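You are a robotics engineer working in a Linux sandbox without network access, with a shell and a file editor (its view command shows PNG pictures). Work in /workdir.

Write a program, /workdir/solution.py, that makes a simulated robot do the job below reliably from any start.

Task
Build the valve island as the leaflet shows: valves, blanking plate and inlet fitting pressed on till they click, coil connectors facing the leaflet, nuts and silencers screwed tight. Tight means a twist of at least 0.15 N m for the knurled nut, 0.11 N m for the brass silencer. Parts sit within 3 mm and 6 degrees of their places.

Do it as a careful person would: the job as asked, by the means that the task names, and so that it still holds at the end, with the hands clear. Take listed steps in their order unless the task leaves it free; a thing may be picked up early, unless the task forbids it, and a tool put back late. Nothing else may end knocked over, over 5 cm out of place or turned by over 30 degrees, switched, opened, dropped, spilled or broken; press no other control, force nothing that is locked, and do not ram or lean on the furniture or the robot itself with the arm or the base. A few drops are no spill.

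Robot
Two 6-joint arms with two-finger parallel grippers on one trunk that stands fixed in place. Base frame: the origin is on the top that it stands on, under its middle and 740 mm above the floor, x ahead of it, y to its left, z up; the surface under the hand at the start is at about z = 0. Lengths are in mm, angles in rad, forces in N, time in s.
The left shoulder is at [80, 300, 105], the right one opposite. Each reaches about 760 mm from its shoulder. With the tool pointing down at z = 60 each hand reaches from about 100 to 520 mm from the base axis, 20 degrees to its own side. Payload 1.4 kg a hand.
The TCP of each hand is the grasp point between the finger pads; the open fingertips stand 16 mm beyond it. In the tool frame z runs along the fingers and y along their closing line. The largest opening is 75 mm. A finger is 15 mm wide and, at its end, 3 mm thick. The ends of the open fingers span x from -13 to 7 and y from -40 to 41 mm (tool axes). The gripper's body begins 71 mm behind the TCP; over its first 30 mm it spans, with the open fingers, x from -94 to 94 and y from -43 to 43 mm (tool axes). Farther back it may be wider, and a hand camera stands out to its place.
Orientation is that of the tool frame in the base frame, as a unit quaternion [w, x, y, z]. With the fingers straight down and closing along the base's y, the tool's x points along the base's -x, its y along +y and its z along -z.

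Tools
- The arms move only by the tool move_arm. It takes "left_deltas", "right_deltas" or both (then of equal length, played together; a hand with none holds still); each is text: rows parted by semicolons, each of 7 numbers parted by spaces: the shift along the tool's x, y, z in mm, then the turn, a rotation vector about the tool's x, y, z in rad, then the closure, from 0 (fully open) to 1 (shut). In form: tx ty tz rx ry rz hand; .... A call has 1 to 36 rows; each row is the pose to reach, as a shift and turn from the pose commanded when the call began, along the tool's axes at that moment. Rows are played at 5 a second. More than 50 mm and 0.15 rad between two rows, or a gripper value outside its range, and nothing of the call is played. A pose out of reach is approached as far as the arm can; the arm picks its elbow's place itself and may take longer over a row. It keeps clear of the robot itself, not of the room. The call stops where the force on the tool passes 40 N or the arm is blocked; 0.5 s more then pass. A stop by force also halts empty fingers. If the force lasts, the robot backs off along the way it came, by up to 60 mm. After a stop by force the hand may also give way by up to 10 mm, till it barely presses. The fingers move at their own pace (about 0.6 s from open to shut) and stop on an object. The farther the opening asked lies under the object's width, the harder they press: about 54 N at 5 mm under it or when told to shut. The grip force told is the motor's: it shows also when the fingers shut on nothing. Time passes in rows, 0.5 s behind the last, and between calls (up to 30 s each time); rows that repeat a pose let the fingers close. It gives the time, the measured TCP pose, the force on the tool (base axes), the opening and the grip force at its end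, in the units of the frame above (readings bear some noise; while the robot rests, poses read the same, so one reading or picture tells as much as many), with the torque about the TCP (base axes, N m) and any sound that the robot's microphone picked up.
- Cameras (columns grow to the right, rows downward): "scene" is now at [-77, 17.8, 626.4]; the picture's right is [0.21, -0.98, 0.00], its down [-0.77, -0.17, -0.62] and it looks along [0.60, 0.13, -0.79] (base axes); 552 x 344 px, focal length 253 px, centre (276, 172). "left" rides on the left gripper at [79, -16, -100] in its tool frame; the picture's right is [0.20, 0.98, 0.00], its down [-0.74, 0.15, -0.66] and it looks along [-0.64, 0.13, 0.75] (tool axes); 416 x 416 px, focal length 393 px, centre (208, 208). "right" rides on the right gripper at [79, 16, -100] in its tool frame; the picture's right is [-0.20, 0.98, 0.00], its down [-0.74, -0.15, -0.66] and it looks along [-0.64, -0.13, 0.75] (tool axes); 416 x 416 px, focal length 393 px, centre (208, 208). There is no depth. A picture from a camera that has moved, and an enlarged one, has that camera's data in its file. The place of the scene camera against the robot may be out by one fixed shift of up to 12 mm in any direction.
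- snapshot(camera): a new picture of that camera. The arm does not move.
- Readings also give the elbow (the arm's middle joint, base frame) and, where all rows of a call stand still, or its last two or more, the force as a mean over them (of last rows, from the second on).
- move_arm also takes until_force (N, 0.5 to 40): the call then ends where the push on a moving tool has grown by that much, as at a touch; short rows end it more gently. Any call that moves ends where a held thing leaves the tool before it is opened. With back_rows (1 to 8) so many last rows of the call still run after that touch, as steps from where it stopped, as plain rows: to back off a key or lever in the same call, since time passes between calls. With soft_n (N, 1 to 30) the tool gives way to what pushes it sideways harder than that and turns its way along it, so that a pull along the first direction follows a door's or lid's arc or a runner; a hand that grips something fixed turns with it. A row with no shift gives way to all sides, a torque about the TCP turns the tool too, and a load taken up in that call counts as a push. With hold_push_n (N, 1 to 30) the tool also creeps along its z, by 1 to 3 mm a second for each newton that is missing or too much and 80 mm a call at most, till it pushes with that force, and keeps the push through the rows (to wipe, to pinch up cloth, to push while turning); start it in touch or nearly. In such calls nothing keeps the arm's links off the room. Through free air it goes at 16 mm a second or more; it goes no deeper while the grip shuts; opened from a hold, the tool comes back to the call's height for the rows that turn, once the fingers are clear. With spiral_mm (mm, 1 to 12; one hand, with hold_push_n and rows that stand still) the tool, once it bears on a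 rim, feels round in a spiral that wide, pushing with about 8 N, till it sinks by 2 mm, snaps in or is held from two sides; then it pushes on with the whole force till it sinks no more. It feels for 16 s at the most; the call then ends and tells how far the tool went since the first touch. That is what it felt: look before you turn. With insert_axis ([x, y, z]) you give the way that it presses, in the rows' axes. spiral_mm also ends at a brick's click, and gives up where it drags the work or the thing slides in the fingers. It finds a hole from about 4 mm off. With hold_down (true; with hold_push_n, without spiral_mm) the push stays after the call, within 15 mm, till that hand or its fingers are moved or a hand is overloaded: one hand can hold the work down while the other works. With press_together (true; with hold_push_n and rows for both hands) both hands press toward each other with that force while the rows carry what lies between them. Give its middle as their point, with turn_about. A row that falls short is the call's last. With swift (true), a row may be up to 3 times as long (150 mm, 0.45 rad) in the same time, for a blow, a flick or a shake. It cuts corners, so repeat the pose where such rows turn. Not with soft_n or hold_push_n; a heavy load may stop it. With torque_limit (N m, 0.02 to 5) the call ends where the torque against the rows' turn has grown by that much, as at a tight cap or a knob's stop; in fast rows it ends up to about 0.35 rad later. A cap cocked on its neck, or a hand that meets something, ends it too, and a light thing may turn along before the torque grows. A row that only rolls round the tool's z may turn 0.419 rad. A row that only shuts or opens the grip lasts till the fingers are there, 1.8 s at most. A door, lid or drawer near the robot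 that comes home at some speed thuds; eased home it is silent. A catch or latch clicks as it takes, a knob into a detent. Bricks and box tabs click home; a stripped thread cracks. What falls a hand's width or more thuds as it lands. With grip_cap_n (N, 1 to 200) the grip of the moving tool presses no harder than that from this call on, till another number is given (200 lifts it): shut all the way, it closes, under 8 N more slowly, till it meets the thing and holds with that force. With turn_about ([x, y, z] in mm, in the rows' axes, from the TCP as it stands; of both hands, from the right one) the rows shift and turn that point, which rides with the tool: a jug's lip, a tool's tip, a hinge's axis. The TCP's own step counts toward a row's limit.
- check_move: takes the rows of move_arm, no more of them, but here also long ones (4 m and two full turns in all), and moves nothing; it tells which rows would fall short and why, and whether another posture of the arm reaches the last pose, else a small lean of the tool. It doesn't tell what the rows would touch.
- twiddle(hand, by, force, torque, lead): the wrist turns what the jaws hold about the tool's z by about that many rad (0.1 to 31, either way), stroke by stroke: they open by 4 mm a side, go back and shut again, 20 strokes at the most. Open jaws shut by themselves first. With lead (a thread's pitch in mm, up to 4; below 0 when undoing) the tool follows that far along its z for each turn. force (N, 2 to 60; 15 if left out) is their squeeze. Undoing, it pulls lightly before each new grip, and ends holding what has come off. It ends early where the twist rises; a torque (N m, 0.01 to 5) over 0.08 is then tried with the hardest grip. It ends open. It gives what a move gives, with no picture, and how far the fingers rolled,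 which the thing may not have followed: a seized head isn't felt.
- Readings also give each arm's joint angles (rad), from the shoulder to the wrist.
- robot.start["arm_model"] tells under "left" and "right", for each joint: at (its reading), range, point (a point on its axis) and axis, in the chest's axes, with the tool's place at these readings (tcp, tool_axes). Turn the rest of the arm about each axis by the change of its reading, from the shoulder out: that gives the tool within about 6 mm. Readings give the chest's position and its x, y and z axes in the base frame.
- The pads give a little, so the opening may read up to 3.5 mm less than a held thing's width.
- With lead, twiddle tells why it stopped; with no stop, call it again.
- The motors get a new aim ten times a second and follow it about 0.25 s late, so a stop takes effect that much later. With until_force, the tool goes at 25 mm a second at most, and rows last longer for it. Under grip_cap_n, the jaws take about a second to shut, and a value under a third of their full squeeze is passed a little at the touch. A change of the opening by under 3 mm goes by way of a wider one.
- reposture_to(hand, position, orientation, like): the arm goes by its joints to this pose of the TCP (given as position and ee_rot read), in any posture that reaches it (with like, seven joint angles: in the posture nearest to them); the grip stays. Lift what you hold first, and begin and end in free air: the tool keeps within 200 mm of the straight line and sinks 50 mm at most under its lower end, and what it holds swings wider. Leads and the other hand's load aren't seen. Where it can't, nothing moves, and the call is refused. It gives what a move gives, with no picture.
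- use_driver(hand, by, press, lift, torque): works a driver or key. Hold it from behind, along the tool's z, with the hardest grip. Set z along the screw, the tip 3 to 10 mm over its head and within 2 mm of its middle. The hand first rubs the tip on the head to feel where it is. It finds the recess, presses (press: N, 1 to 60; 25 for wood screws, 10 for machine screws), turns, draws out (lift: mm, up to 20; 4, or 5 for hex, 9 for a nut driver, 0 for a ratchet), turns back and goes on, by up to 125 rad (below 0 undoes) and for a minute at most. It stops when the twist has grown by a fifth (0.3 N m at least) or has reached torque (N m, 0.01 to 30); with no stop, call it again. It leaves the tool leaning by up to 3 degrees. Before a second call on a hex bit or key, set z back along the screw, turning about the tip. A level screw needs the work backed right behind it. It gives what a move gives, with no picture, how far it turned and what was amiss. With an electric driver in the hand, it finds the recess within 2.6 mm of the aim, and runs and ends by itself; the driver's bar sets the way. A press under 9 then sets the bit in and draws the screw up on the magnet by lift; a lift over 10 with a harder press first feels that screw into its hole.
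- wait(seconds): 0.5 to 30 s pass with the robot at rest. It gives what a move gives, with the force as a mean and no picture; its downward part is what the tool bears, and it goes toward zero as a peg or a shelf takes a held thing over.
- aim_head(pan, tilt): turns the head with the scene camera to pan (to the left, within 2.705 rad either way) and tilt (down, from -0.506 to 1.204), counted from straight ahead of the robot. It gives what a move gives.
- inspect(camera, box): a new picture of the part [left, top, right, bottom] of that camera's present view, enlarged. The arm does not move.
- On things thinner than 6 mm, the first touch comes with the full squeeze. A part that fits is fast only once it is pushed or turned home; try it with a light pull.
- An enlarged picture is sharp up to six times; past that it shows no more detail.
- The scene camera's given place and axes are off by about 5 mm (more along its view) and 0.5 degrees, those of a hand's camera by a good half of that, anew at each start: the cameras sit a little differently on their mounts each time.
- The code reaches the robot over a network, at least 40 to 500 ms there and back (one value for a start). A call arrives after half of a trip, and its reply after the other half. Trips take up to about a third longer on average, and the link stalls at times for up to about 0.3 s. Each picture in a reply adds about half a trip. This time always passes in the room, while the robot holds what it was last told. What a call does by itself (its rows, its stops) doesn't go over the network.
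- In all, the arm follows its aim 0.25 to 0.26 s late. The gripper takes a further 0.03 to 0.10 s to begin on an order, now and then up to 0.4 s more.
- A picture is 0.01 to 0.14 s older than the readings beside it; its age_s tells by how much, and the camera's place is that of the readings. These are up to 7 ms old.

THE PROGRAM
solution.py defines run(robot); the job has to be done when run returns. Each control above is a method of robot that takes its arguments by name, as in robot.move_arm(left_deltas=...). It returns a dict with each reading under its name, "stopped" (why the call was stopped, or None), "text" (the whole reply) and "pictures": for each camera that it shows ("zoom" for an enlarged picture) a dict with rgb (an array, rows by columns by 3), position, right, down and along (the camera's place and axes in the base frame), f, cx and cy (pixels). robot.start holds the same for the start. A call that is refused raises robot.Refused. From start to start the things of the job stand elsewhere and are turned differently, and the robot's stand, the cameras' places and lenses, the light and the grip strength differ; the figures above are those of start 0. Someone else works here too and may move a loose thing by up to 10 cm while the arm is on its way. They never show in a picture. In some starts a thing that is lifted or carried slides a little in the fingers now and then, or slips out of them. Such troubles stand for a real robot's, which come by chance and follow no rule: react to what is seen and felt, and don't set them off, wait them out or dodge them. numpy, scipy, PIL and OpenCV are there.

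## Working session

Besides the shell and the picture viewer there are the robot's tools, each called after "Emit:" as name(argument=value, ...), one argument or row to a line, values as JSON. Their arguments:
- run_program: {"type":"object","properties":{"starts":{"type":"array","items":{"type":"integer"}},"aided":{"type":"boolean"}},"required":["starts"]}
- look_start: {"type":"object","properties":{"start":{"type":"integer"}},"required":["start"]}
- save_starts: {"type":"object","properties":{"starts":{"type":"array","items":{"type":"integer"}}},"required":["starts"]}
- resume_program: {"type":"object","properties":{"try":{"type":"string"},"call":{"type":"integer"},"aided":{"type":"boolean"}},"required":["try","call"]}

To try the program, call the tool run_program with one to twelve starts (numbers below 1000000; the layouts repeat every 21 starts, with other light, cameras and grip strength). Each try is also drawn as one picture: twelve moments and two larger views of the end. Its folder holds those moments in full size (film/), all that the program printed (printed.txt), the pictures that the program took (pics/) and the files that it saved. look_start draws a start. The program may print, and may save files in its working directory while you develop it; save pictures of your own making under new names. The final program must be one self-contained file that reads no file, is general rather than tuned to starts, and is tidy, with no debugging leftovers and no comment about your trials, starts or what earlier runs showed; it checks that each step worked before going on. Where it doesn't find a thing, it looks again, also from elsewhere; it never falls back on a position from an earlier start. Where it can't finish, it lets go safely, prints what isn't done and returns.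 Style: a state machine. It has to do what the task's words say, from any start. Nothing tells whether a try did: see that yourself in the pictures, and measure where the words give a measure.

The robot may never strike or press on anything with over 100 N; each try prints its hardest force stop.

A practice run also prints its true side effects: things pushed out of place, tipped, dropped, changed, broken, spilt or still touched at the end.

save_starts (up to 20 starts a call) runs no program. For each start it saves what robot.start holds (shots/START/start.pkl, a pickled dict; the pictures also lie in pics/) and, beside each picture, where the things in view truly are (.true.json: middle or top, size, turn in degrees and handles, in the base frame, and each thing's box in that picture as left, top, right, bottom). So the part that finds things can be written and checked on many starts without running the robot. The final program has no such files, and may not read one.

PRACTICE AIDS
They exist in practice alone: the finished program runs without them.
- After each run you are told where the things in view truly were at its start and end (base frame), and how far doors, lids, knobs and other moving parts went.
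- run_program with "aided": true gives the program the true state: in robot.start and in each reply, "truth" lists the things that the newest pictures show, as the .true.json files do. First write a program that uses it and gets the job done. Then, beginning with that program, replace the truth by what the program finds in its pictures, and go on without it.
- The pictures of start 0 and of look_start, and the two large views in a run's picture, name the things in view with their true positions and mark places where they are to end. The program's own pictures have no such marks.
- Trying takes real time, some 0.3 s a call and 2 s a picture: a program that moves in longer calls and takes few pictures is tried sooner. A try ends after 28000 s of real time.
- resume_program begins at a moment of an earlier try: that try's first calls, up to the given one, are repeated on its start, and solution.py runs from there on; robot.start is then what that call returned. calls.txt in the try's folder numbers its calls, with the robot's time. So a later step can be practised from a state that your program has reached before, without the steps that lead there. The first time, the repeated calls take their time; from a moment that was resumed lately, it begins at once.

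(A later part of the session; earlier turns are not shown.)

```bash
cd /workdir && cp bak/final_049.py solution.py && ls runs/050_start310 | head -30 && tail -40 runs/050_start310/log.txt | cut -c1-220
```

```text
c0000.pkl
c0008.pkl
c0012.pkl
c0049.pkl
c0069.pkl
c0106.pkl
c0110.pkl
c0113.pkl
c0116.pkl
calls.txt
film
film.png
log.txt
o0053_finger0.jpg
o0053_finger1.jpg
o0056_sight.jpg
o0060_sight.jpg
o0064_sight.jpg
o0068_sight.jpg
o0110_confirm.jpg
o0110_peer.jpg
o0113_examine.jpg
o0116_examine.jpg
pics
printed.txt
r0053_finger0.pkl
r0053_finger1.pkl
r0056_sight.pkl
r0060_sight.pkl
r0064_sight.pkl
errors [0.6 -0.4 -0.1 3.3 1.7 -0.1] [5.2 -12.2 0.6] [-0.1 -0.4 0.2 0.1 0.3]
== 69 t73 SEARCH  | cpu 21 MB 110
   #70 check_move 5 t None F None M None w None None None
  !70 every row is in reach
   #71 move_arm 13 t 77.80 F (0.00 -0.20 0.20) M (0.02 0.00 0.07) w 74.90 0.00 (111.40 426.60 144.60)
   #72 aim_head 1 t 80.10 F (-0.10 -0.70 0.80) M (-0.01 -0.03 0.04) w 74.90 0.10 (111.30 426.60 144.60)
   #81 aim_head 1 t 90.70 F (0.50 -0.20 0.80) M (-0.03 0.00 0.03) w 74.90 0.00 (111.10 426.40 144.30)
   #85 aim_head 1 t 94.60 F (0.10 -0.40 -0.20) M (0.01 0.02 0.00) w 74.90 0.00 (111.20 426.20 144.30)
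   #88 aim_head 1 t 97.60 F (0.30 0.40 0.00) M (0.02 -0.01 0.02) w 74.90 0.10 (111.20 426.20 144.30)
   #92 aim_head 1 t 102.10 F (0.20 0.60 0.30) M (-0.04 -0.03 -0.01) w 74.90 0.20 (111.10 426.20 144.30)
   #95 aim_head 1 t 105.10 F (0.40 0.70 0.20) M (-0.02 -0.01 0.05) w 74.90 0.00 (111.10 426.20 144.30)
   #98 aim_head 1 t 108.50 F (0.10 -0.30 -0.80) M (0.00 0.01 0.06) w 74.90 0.10 (111.10 426.20 144.30)
   #101 aim_head 1 t 112.10 F (-0.10 -0.30 -1.00) M (0.01 -0.02 0.03) w 74.90 0.00 (111.10 426.10 144.30)
   #104 aim_head 1 t 115.10 F (0.00 -0.30 -0.30) M (0.04 0.01 0.02) w 74.90 0.10 (111.00 426.10 144.30)
== 106 t115 PEER  | cpu 35 MB 110
peer (coil) [119.1 342.6 0.0] [70.0 -160.0 0.0]
   #107 check_move 5 t None F None M None w None None None
  !107 every row is in reach
   #108 move_arm 13 t 119.50 F (-0.70 1.10 -0.10) M (-0.02 0.01 -0.04) w 74.90 0.00 (209.10 361.50 139.70)
confirm coil 0.20 [154.3 326.0 13.8] 0.71 320
== 110 t119 PEER  | cpu 38 MB 110
== 110 t119 CHOOSE  | cpu 38 MB 110
hemmed in nut [-8.2 325.2 7.8]
== 110 t119 EXAMINE silencer | cpu 41 MB 112
   #111 check_move 6 t None F None M None w None None None
  !111 every row is in reach
   #112 move_arm 16 t 129.60 F (0.30 -1.20 0.90) M (0.02 -0.02 0.06) w 74.90 0.20 (-105.40 376.60 105.80)
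examine nut ((0.63 [-5.9 -4.7 -0.1 -0.0 0.0 0.0]))
== 113 t129 CHOOSE silencer | cpu 42 MB 112
hemmed in nut [-14.1 320.5 7.6]
hemmed in green [468.8 374.9 33.0]
== 113 t129 EXAMINE silencer | cpu 97 MB 113
   #114 check_move 11 t None F None M None w None None None
  !114 every row is in reach
   #115 move_arm 28 t 166.10 F (-2.10 -0.80 -1.50) M (-0.04 -0.02 -0.04) w 74.90 0.00 (427.40 374.10 121.40)
examine green ((0.77 [0.1 0.5 0.5 -0.0 -0.0 0.4]))
== 116 t166 CHOOSE silencer | cpu 99 MB 113
hemmed in green [468.9 375.5 33.4]
== 116 t166 FETCH green valve | cpu 100 MB 115
stopped by hook
```

```bash
cd /workdir && wc -l src/* && cat src/i_plan.py
```

```text
   116 src/a_geom.py
   149 src/b_shapes.py
   109 src/c_parts.py
   212 src/d_fit.py
   403 src/e_arm.py
   127 src/f_see.py
   352 src/g_parts.py
   237 src/h_world.py
   422 src/i_plan.py
   311 src/j_skills.py
   580 src/k_job.py
  3018 total
# ----------------------------------------------------------------------------------------------------------
# Planning: ways for an arm, and the grips that bring a part to its place
# ----------------------------------------------------------------------------------------------------------

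SELF_MARGIN, TRAVEL_MARGIN = 10.0, 22.0
FOLDED = np.array([0.0, -14.0, 110.0, 82.0, 0.0, 0.0]) * DEG

# Where the pads may take a part: the axis that they close along, the point between them, the width, and a penalty.
VALVE_HOLDS = [(0, (0, -4, 16), 26, 0), (0, (0, -20, 22), 26, 1.5), (0, (0, 20, 19), 26, 2), (0, (0, -27, 28), 26, 5),
               (0, (0, 27, 24), 26, 5), (1, (0, 0, 17), 70, 8), (2, (0, -16, 17), 34, 1)]
STEM_WIDTH, STEM_PENALTY = 8.7, 6
HOLDS = {
    "plate": [(0, (0, 0, 12.5), 26, 0), (0, (0, -20, 12.5), 26, 2), (0, (0, 20, 12.5), 26, 2), (0, (0, 0, 8), 26, 1),
              (0, (0, 0, 4), 26, 1), (1, (0, 0, 12.5), 70, 8), (1, (0, 0, 4), 70, 8), (2, (0, 0, 8), 16, 1)],
    "coil": [(0, (0, -6, 14), 24, 0), (0, (0, -6, 21), 24, 1), (0, (0, -16, 24), 24, 4), (0, (0, 6, 23), 24, 4),
             (1, (0, 0, 14), 44, 3), (2, (0, -8, 14), 28, 1)],
    "nut": [(0, (0, 0, 12), 22, 0), (0, (0, 0, 8), 22, 1), (0, (0, 0, 5), 22, 2), (0, (0, 4, 12), 22, 2),
            (0, (0, -4, 12), 22, 2), (2, (0, 0, 8), 16, 4), (2, (6, 0, 8), 16, 5)],
    "silencer": [(0, (0, 0, 27), 16, 0), (0, (0, 0, 36), 16, 1.5), (0, (0, 3, 27), 16, 2), (0, (0, -3, 27), 16, 2),
                 (2, (0, 0, 21.5), 43, 5), (2, (4.5, 0, 21.5), 43, 7)],
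    "fitting": [(0, (0, 0, 28), 17.5, 0), (0, (0, 0, 36), 17.5, 2), (0, (0, 3, 29), 17.5, 2),
                (0, (0, -3, 29), 17.5, 2), (2, (0, 0, 20), 40, 5), (2, (4.5, 0, 20), 40, 7)],
    **{colour: VALVE_HOLDS for colour in VALVE_COLOURS},
}


def bearing(arm, point):
    return math.atan2(*(point - arm.foot)[1::-1])


def clearance(arm, q, obstacles, opening=None, most=TRAVEL_MARGIN):
    """How far the arm and its load keep off the obstacles and off the arm itself; bulky links count 3 mm less."""
    body = arm.body(q, arm.width if opening is None else opening)
    front = body[:1] + ([(arm.load.shape, body[0][1] @ arm.load.T)] if arm.load and opening is None else [])
    own = gap(front + body[1:3], [(FOOT, shift(*arm.foot)), body[5]], SELF_MARGIN)
    if own < SELF_MARGIN:
        return own - SELF_MARGIN
    return min(gap(front, obstacles, most), gap(body[1:], obstacles, most + 3) - 3, lowest(body[1:]) - 3)


def height(arm, q):
    """Of the lowest point of the hand and its load."""
    hand = arm.body(q, arm.width)[:3]
    return lowest(hand + ([(arm.load.shape, hand[0][1] @ arm.load.T)] if arm.load else []))


def ways_up(arm, q):
    """Postures over q at several levels, reached by the shoulder alone or straight up."""
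    found, turned = [], q
    for level in (85, 135, 190):
        while height(arm, turned) < level and turned[1] > -45 * DEG:
            turned = turned - np.eye(6)[1] * DEG
        straight = arm.above(arm.true_pose(q), [max(level - height(arm, q), 0)])[0]
        found += [up for up in (turned, straight, (straight + [q[0], *FOLDED[1:5], q[5]]) / 2)
                  if height(arm, up) > level - 25 and arm.rooms(up).min() > -2 * DEG]
    return list(dict.fromkeys(map(tuple, found)))


def plan_route(arm, goal, obstacles):
    """Joint postures that take the arm to the goal: up, across, if need be swung toward the front or folded, and down."""
    @functools.lru_cache(maxsize=None)
    def clear(a, b, enough):
        between = np.linspace(a, b, int(np.abs(np.subtract(b, a)) @ [600, 600, 400, 250, 180, 130] / 35) + 2)
        return all(min(clearance(arm, q, obstacles), height(arm, q)) >= enough for q in between[1:])

    start, goal = tuple(arm.q), tuple(goal)
    crossings = sorted(itertools.product(*(enumerate(ways_up(arm, np.array(q))) for q in (start, goal))),
                       key=lambda pair: pair[0][0] + pair[1][0])
    routes = [[goal]] * int(norm(offset(arm.true_pose(np.array(goal)), arm.tool)[:2]) < 60)
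    routes += [[up, over, goal] for (_, up), (_, over) in crossings]
    routes += [[up, *(((start[0] + goal[0]) / 3, *q[1:]) for q in (up, over)), over, goal] for (_, up), (_, over) in crossings]
    routes += [[up, *((q[0], *FOLDED[1:5], roll) for q in (start, goal)), over, goal]
               for (_, up), (_, over) in crossings for roll in (0, -90 * DEG, 90 * DEG)]
    leaving, arriving = (min(clearance(arm, q, obstacles), height(arm, q)) for q in np.array([start, goal]))

    def passable(route, slack):
        needs = [TRAVEL_MARGIN - 4 * slack] * len(route)
        needs[0] = min(needs[0], leaving - 2 - slack)
        needs[-1] = min(needs[-1], arriving - 2 - slack)
        return all(map(clear, [start] + route, route, needs))

    usable = (np.array(route) for slack in (0, 2, 4) for route in routes if passable(route, slack))
    route = next(filter(arm.permits, itertools.islice(usable, 30)), None)
    if route is None:
        raise NoWay(f"no clear way for the {arm.side} arm")
    return route


def plan_view(world, arm, target, distance=220, roll=0.0, part=None, unlike=()):
    """A posture from which the hand's camera looks down on the target past the fingers, as steeply as it can.

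    unlike: the places of the camera in earlier views, from which this one is to differ.
    """
    sight, out = unit(arm.mount[:3, 2] - 0.2 * arm.mount[:3, 1]), (target - arm.foot) * [1, 1, 0]
    target, poses, costs = target + max(155 - norm(out), 0) * unit(out), [], []
    for tilt, sway, twist, stretch in itertools.product(range(-20, 66, 5), (0, -20, 20),
                                                        (0, -40, 40, -75, 75, -110, 110), (1, 1.25, 1.6, 2)):
        R = pointing_down(bearing(arm, target), tilt * DEG) @ rx(sway * DEG) @ rz(roll + twist * DEG)
        poses.append(pose(R, target - R @ (arm.mount[:3, 3] + distance * stretch * sight)))
        costs.append(math.acos(-R[2] @ sight) / DEG + 40 * stretch + 0.6 * abs(sway) + 0.5 * abs(twist) - 2 * min(tilt, 0)
                     + 200 * sum(max(0.45 - norm(R @ sight - unit(target - eye)), 0) for eye in unlike))
    postures, room = arm.postures(np.array(poses))
    options, obstacles = [], world.obstacles(arm, part)
    for i in np.argsort(costs):
        q, eye = postures[i], apply(poses[i], arm.mount[:3, 3])
        if options and costs[i] > min(options)[0]:
            break
        if room[i] > 3 * DEG and height(arm, q) > 85 and clearance(arm, q, obstacles, most=25) >= 25:
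            hidden = any(shape.hides(apply(inv(T), [target]), apply(inv(T), eye), -1)[0] for shape, T, _ in obstacles)
            options.append((costs[i] + 70 * hidden + 10 * (45 - arm.self_gap(q, world.arms)), i))
    if not options:
        raise NoWay(f"no view for the {arm.side} hand")
    return postures[min(options)[1]]


@functools.lru_cache(maxsize=None)
def grips(kind):
    """All ways to hold a part: the tool's poses in the part's frame, the widths and the penalties."""
    found = []
    for axis, point, width, penalty in HOLDS[kind]:
        for side in (1,) if kind in ROUND and axis == 0 else (1, -1):
            y, z = side * np.eye(3)[axis], np.eye(3)[axis - 1]
            for turn in np.arange(36) * 10 * DEG:
                tool = pose(np.c_[np.cross(y, z), y, z] @ ry(turn), point) @ shift(*-PAD)
                found.append((tool, width, penalty))
    if kind in VALVE_COLOURS:
        for yaw, tilt in itertools.product(range(0, 360, 15), (-20, 0, 15, 30, 40, 50, 56, 62, 66)):
            tool = pose(pointing_down(yaw * DEG, tilt * DEG), (0, STEM_Y, 48 + abs(tilt) / 8)) @ shift(*-PAD)
            found.append((tool, STEM_WIDTH, STEM_PENALTY))
    return tuple(np.array(column) for column in zip(*found))


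def off_the_table(tools):
    """Which of these poses of the tool keep the hand's camera, heel and fingertips above the table."""
    points, least = np.array([[90, 0, -115, 1], [-99, 0, -58, 1], [7, 0, 16, 1], [-4, 0, 16, 1]]), [19, 5, -1.5, -1.5]
    return (tools[..., 2, :] @ points.T > least).all(-1)


def best_opening(arm, tool, width, obstacles):
    """The opening for fingers that come down round a part of this width, and the play that they then have."""
    q, high = arm.above(tool, (0, 40), along_pads=True)
    options = []
    for spare in (9, 6, 4, 2.5):
        opening = min(width + 2 * spare, FULL_OPENING)
        play = min((opening - width) / 2, clearance(arm, q, obstacles, opening, 9))
        if options and play <= options[-1][1] and opening < options[-1][0]:
            break
        options.append((opening, play))
    opening, play = options[-1]
    return opening, min(play, clearance(arm, high, obstacles, opening, 9))


def collide(tools, opening, obstacles):
    """A quick test: which of these poses of the tool, all near one another, put the hand into an obstacle."""
    fingers = finger_shape(opening)
    points = np.vstack([fingers.corners, fingers.rim[fingers.rim[:, 2] > -45][::2], GRIPPER.solids[0].corners, (90, 0, -115)])
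    points = (points @ tools[:, :3, :3].transpose(0, 2, 1) + tools[:, None, :3, 3]).reshape(-1, 3)
    inside = np.zeros(len(points), bool)
    for shape, T, _ in obstacles:
        if shape.distance(apply(inv(T), tools[:1, :3, 3]))[0] < 150:
            local = apply(inv(T), points)
            near = ((local > shape.low - 1) & (local < shape.high + 1)).all(1)
            inside[near] |= shape.distance(local[near]) < 1
    return inside.reshape(len(tools), -1).any(1)


def hidden_share(part, eye, obstacles):
    """How much of a part the obstacles hide from the eye."""
    points = apply(part.T, part.shape.corners)
    return np.any([shape.hides(apply(inv(T), points), apply(inv(T), eye), -1) for shape, T, _ in obstacles], 0).mean()


class Move:
    """An arm takes a part that lies at `source` with the tool at `grip` in the part's frame, and brings it to `target`."""

    def __init__(self, arm, grip, width, play, source, target, final):
        self.arm, self.grip, self.width, self.play = arm, grip, width, play
        self.source, self.target, self.final, self.troubles = source, target, final, 0

    def call_off(self):
        """The part is to go back to where it lay."""
        self.target, self.final = self.source, False


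def plan_move(world, part, slot, aside=False, coming=()):
    """The first move of the cheapest series that brings a part to its slot, or None.

    Between two moves the part is set down, to be taken anew from another side or by the other arm.
    aside: the first move has to end on a free spot of the table.
    coming: things that are not there yet, but are to count as obstacles.
    """
    tools, widths, penalties = grips(part.kind)
    square = part.kind in ROUND and abs(part.T[2, 2]) > 0.9
    stops = [spun_like(part.T, world.M) if square else part.T, world.M @ shift(z=slot.rests_at) @ slot.seat]
    for spot, rest in itertools.product(world.free_spots(part), rest_poses(part.kind)[:1 if upright(part.T) else None]):
        yaws = [0] if part.kind in ROUND and abs(rest[2, 2]) > 0.9 else np.arange(12) * 30 * DEG
        stops += [pose(rz(yaw), spot) @ rest for yaw in yaws]
    spins = np.array([pose(rz(a)) for a in np.arange(24 if part.kind in ROUND else 1) * 15 * DEG])
    hands = (np.array(stops)[:, None] @ spins)[:, :, None] @ tools

    # A stable part may be let go askew, where the hand would otherwise meet the table.
    askew = np.zeros(hands.shape[:3])
    for _ in range(0 if upright(part.T) or part.kind in HEXAGONAL else 2):
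        low = ~off_the_table(hands) & (np.arange(len(stops)) > 1)[:, None, None]
        askew += low
        for side in (-1, 1):
            chosen = low & (side * hands[..., 2, 0] > 0.4)
            hands[chosen] = shift(z=2) @ hands[chosen] @ about(ry(-side * 10 * DEG), PAD)

    slant = np.abs(hands[..., 2, 1])
    usable = (slant < (0.7 if part.stray else 0.14)) & (hands[..., 2, 2] < -0.38) & off_the_table(hands)
    usable[0] &= hands[0, ..., 2, :] @ [*TIP, 1] > (slant[0] - 0.14) * (widths / 2 + 12) - 1.5
    usable[1:] &= slant[1:] < 0.14
    usable[1] &= not slot.thread or widths < 30
    for stop, width in itertools.product((0, 1), set(widths)):
        chosen = usable[stop] & (widths == width)
        if chosen.any():
            usable[stop, chosen] = ~collide(hands[stop, chosen], width + 5, [*world.obstacles(part, *world.arms), *coming])
    rise = np.zeros(hands.shape)
    rise[1, ..., 2, 3] = slot.meets_at - slot.rests_at + 8
    costs = np.full((len(world.arms), *usable.shape), np.inf)
    for arm, cost in zip(world.arms, costs):
        room = np.minimum(arm.postures(hands[usable])[1], arm.postures((hands + rise)[usable])[1]) / DEG
        room -= 2 * (np.nonzero(usable)[0] == 1)
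        cost[usable] = np.where(room > 2.5, np.clip(9 - room, 0, None) ** 2 / 6, np.inf)
        if slot.thread:
            first_stroke = np.cumprod([np.isfinite(np.roll(cost[1], k, 0)) for k in range(12)], 0).sum(0)
            cost[1] += 20 / (1 + first_stroke)
        cost[1] += 25 * np.clip(-0.55 - hands[1, ..., 2, 0], 0, None)
        cost += 4 * hands[..., 2, 0] ** 2 + 30 * slant ** 2 + penalties + 2 * askew + 4 * (arm is not world.arms[0])
        cost += np.clip(4 - (hands[..., 2, :] @ [*TIP, 1]), 0, None)
        for T in world.failed_poses:
            cost += 6 * (apart(hands, T) < 15)
        for T in world.barred_poses[arm.side]:
            cost[apart(hands, T) < 15] = np.inf

    # Nearness to other things is dear to reckon, so it is added only for the grips of the series that looks best.
    # The longer that goes on, the more of it is put up with.
    plays = {}
    for attempt in range(1200):
        series = cheapest_series(np.where(askew > 0, np.inf, costs), costs, aside)
        if series is None:
            return None
        if plays.keys() >= set(series):
            (a, _, _, g), (_, stop, _, _) = series[:2]
            source, target = (hands[index[1:]] @ inv(tools[g]) for index in series[:2])
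            return Move(world.arms[a], tools[g], widths[g], plays[series[0]], source, target, stop == 1)
        for index in set(series) - plays.keys():
            arm, hand, g = world.arms[index[0]], hands[index[1:]], index[3]
            obstacles = [*world.in_the_way_of(arm, part), *coming]
            hidden = index[1] == 0 and hidden_share(part, apply(hand, arm.mount[:3, 3]) + 20 * UP, obstacles) > 0.75
            play = plays[index] = min(best_opening(arm, hand, widths[g], obstacles)[1], 2 if hidden else np.inf)
            fits = gap([(GRIPPER, tools[g]), (CAMERAS[arm.side], tools[g])], [(part.shape, pose())], 4) >= 4
            costs[index] += max(0.0, 7 - play) ** 2 / 3 + 25 * hidden if play > 1.2 and fits else np.inf
            own = arm.self_gap(arm.postures(hand)[0], world.arms)
            costs[index] += max(0.0, 35 - own) ** 2 / 30 if own > 0 else np.inf
        costs[tuple(zip(*plays))] -= 0.1 * (attempt > 150)
    return None


def cheapest_series(taking, leaving, aside):
    """Indices (arm, stop, spin, grip), by turns of taking and leaving the part, from stop 0 to stop 1; or None."""
    take, leave = taking.min(2), leaving.min(2)
    to_go = [np.where(np.arange(take.shape[1]) == 1, 0, np.inf)]
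    for _ in range(3):
        holding = (leave + to_go[-1][:, None]).min(1, keepdims=True)
        to_go.append(np.minimum(to_go[-1], 8 + (take + holding).min((0, 2))))
    to_go[-1][:1 + aside] = np.inf
    series, stop = [], 0
    while stop != 1:
        onward = leave + to_go.pop()[:, None]
        total = take[:, stop] + onward.min(1)
        if not np.isfinite(total.min()):
            return None
        a, g = np.unravel_index(total.argmin(), total.shape)
        series.append((a, stop, taking[a, stop, :, g].argmin(), g))
        stop = onward[a, :, g].argmin()
        series.append((a, stop, leaving[a, stop, :, g].argmin(), g))
    return series


def lowest_point(things, R):
    """The point that meets a level surface first, of things that the tool carries at the orientation R."""
    corners = np.vstack([apply(T, shape.corners) for shape, T in things])
    heights = corners @ R[2]
    return corners[heights < heights.min() + 0.8].mean(0)


def plan_press(world, arm, slot, seat):
    """How to bear down on a part at its seat: the tool's pose, the point of it that touches, and the opening.

    The fingers keep off a valve's override button: they straddle it, or touch in front of it. They reach round a coil.
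    """
    all_round = range(0, 360, 30)
    touches = [(slot.shape.high * UP, 8, all_round)]
    if slot.kind in VALVE_COLOURS:
        touches = [((0, -4, 34), 14, (90, -90)), ((0, -21, 34), 0, all_round)]
    if slot.kind == "coil":
        touches = [((0, COIL_HOLE_Y, 12), 33, (90, -90)), ((0, COIL_HOLE_Y, 20), 31, (90, -90))]
    obstacles, options = world.obstacles(arm, slot) + [(slot.shape, shift(z=-9) @ seat)], []
    for rank, (point, opening, yaws) in enumerate(touches):
        for tilt, yaw in itertools.product(range(-20, 41, 10), yaws):
            R = pointing_down(yaw_of(seat) + yaw * DEG, tilt * DEG)
            contact = lowest_point([(finger_shape(opening), pose())], R)
            tool = pose(R, apply(seat, point) - R @ contact)
            postures, room = arm.postures(np.array([shift(z=10) @ tool, tool]))
            if room.min() > 2.5 * DEG and (play := clearance(arm, postures[1], obstacles, opening, 7)) > 2:
                cost = 40 * rank + abs(tilt) / 2 - 3 * play - min(room.min() / DEG, 10) + abs(postures[1, 5])
                options.append((cost + 3 * max(25 - arm.self_gap(postures[1], world.arms), 0), tool, contact, opening))
    if not options:
        raise Trouble("no room to press")
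    return min(options, key=lambda option: option[0])[1:]


def useful_shifts(arm, part, obstacles):
    """Clear shifts over the table that take a part into the open and within easy reach of the arm, the best first."""
    found = []
    for heading in bearing(arm, part.middle) + np.arange(24) * 15 * DEG:
        steps = np.r_[0, 24:201:8][:, None] * rz(heading)[:, 0]
        gaps = np.array([gap([(part.shape, shift(*step) @ part.T)], obstacles) for step in steps])
        strain = np.clip(np.abs(norm(part.middle + steps - arm.foot) - 350) - 170, 0, None)
        costs = 0.5 * strain - gaps + 0.1 * norm(steps)
        costs[np.minimum.accumulate(gaps) < min(gaps[0] - 1, 12)] = np.inf
        if costs.argmin():
            found.append((costs.min(), steps[costs.argmin()]))
    return [step for _, step in sorted(found, key=lambda f: f[0])]


def resting_lift(things, tool, part):
    """How far the tool has to be raised till the things that it carries are clear of a part."""
    lift = 0.0
    for shape, T in things:
        points, down = apply(inv(tool @ T) @ part.T, part.shape.rim), -(tool @ T)[2, :3]
        for planes in (solid.planes for solid in shape.solids):
            pace = planes[:, :3] @ down + 1e-9
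            crossings = (planes[:, 3:] + 1 - planes[:, :3] @ points.T) / pace[:, None]
            enter, leave = crossings[pace < 0].max(0), crossings[pace > 0].min(0)
            lift = leave[leave > enter].max(initial=lift)
    return lift


# The tool starts at a pose and moves by a step. Where it can't get down behind the part, it rides on its far edge.
Push = collections.namedtuple("Push", "tool contact step riding")
PUSH_ANGLES = np.array(list(itertools.product((*range(-56, 0, 8), *range(0, 77, 4)), (0, -15, 15),
                                              (0, -45, 45, -70, 70, -90, 90, -105, 105))))


def plan_push(arm, part, obstacles, opening=0, load=(), margin=2 * DEG):
    """How the closed fingers, or the (shape, pose) that they hold, can push or rake a part to a better place; or None."""
    pusher = [(finger_shape(opening), pose()), *load]
    tilt, sway, roll = PUSH_ANGLES.T * DEG
    turns = pointing_down(bearing(arm, part.middle) + sway, tilt) @ rz(roll)
    contacts = np.array([lowest_point(pusher, R) for R in turns])
    hands = pose(turns, -np.einsum("nij,nj->ni", turns, contacts))
    awkward = np.abs(PUSH_ANGLES) @ [1, 0.2, 0.05]

    def clear(tool, step):
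        tools = np.array([shift(*step * share) @ tool for share in np.linspace(0, 1, 6)] + [shift(z=15) @ tool])
        postures, room = arm.postures(tools)
        return (room.min() > margin and all(clearance(arm, q, obstacles, opening, 3) >= 3 for q in postures)
                and all(gap([(shape, T @ held) for shape, held in load], obstacles, 5) >= 5 for T in tools)
                and all(arm.self_gap(q, [arm]) > 5 for q in (*postures, *arm.above(tool, [50]))))

    for step in useful_shifts(arm, part, obstacles)[:7]:
        way, options = unit(step), []
        line = part.middle * [1, 1, 0] + (lowest([(part.shape, part.T)]) + 5) * UP - np.arange(60)[:, None] * way
        rear = line[np.flatnonzero(part.shape.distance(apply(inv(part.T), line + 5 * UP)) < 0.5).max(initial=0)]
        for beyond in (16, 10):
            tools = shift(*(rear - beyond * way)) @ hands
            hopeful = (contacts[:, 2] > 10) & (arm.postures(shift(z=20) @ tools)[1] > margin)
            for i in sorted(np.flatnonzero(hopeful), key=awkward.__getitem__):
                lift = resting_lift(pusher, tools[i], part)
                edge = resting_lift(pusher, shift(*way * (beyond + 2)) @ tools[i], part)
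                tool = shift(z=lift) @ tools[i]
                if 0.3 * beyond + lift <= edge < 45 and clear(tool, step):
                    options.append((awkward[i] - beyond, Push(tool, contacts[i], step, lift > 0)))
                    break
        if options:
            return min(options, key=lambda option: option[0])[1]
    return None


def plan_rake(world, arm, part):
    """A long part that the arm can take by one end to rake in a part beyond its reach, and that move; or None."""
    options = []
    for rake in world.loose:
        if rake is not part and rake.kind in ("plate", "coil", *VALVE_COLOURS):
            tools, widths, _ = grips(rake.kind)
            hands = rake.T @ tools
            usable = (np.abs(hands[:, 2, 1]) < 0.14) & (hands[:, 2, 2] < -0.45) & off_the_table(hands) & (widths < 30)
            for g in np.flatnonzero(usable & (arm.postures(hands)[1] > 4 * DEG)):
                if all(apart(hands[g], T) > 15 for T in world.failed_poses + world.barred_poses[arm.side]):
                    options.append((apply(inv(tools[g]), rake.shape.corners)[:, 2].max(), rake, tools[g], widths[g]))
    tries = 0
    for _, rake, grip, width in sorted(options, key=lambda option: -option[0]):
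        play = best_opening(arm, rake.T @ grip, width, world.in_the_way_of(arm, rake))[1]
        if play > 3 and arm.self_gap(arm.postures(rake.T @ grip)[0], world.arms) > 25 and tries < 5:
            tries += 1
            if plan_push(arm, part, world.in_the_way_of(arm, part), width, [(rake.shape, inv(grip))]):
                return rake, Move(arm, grip, width, play, rake.T, rake.T, False)
    return None


def plan_strokes(arm, centre, drop, opening, obstacles):
    """The longest clockwise run of tool poses whose fingers reach down round a point, and can sink with it by drop."""
    runs = []
    for tilt in (0, 8, 15, 22, 30):
        hand = pose(pointing_down(0, tilt * DEG)) @ shift(*-PAD)
        hand = shift(z=-lowest([(finger_shape(opening), hand)])) @ hand
        tools = np.array([pose(rz(bearing(arm, centre) + a * DEG), centre) for a in np.arange(105, -106, -7.5)]) @ hand
        postures, room = arm.postures(shift(z=-drop) @ tools)
        room = np.minimum(room, arm.postures(tools)[1])
        usable = [r > 2 * DEG and clearance(arm, q, obstacles, opening, 3) >= 2 for q, r in zip(postures, room)]
        for good, run in itertools.groupby(range(len(tools)), usable.__getitem__):
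            run = tools[list(run)]
            runs.append((good * len(run) - 0.15 * tilt, run))
    worth, run = max(runs, key=lambda r: r[0])
    if worth <= 0:
        raise Trouble("no room to turn")
    return run
```

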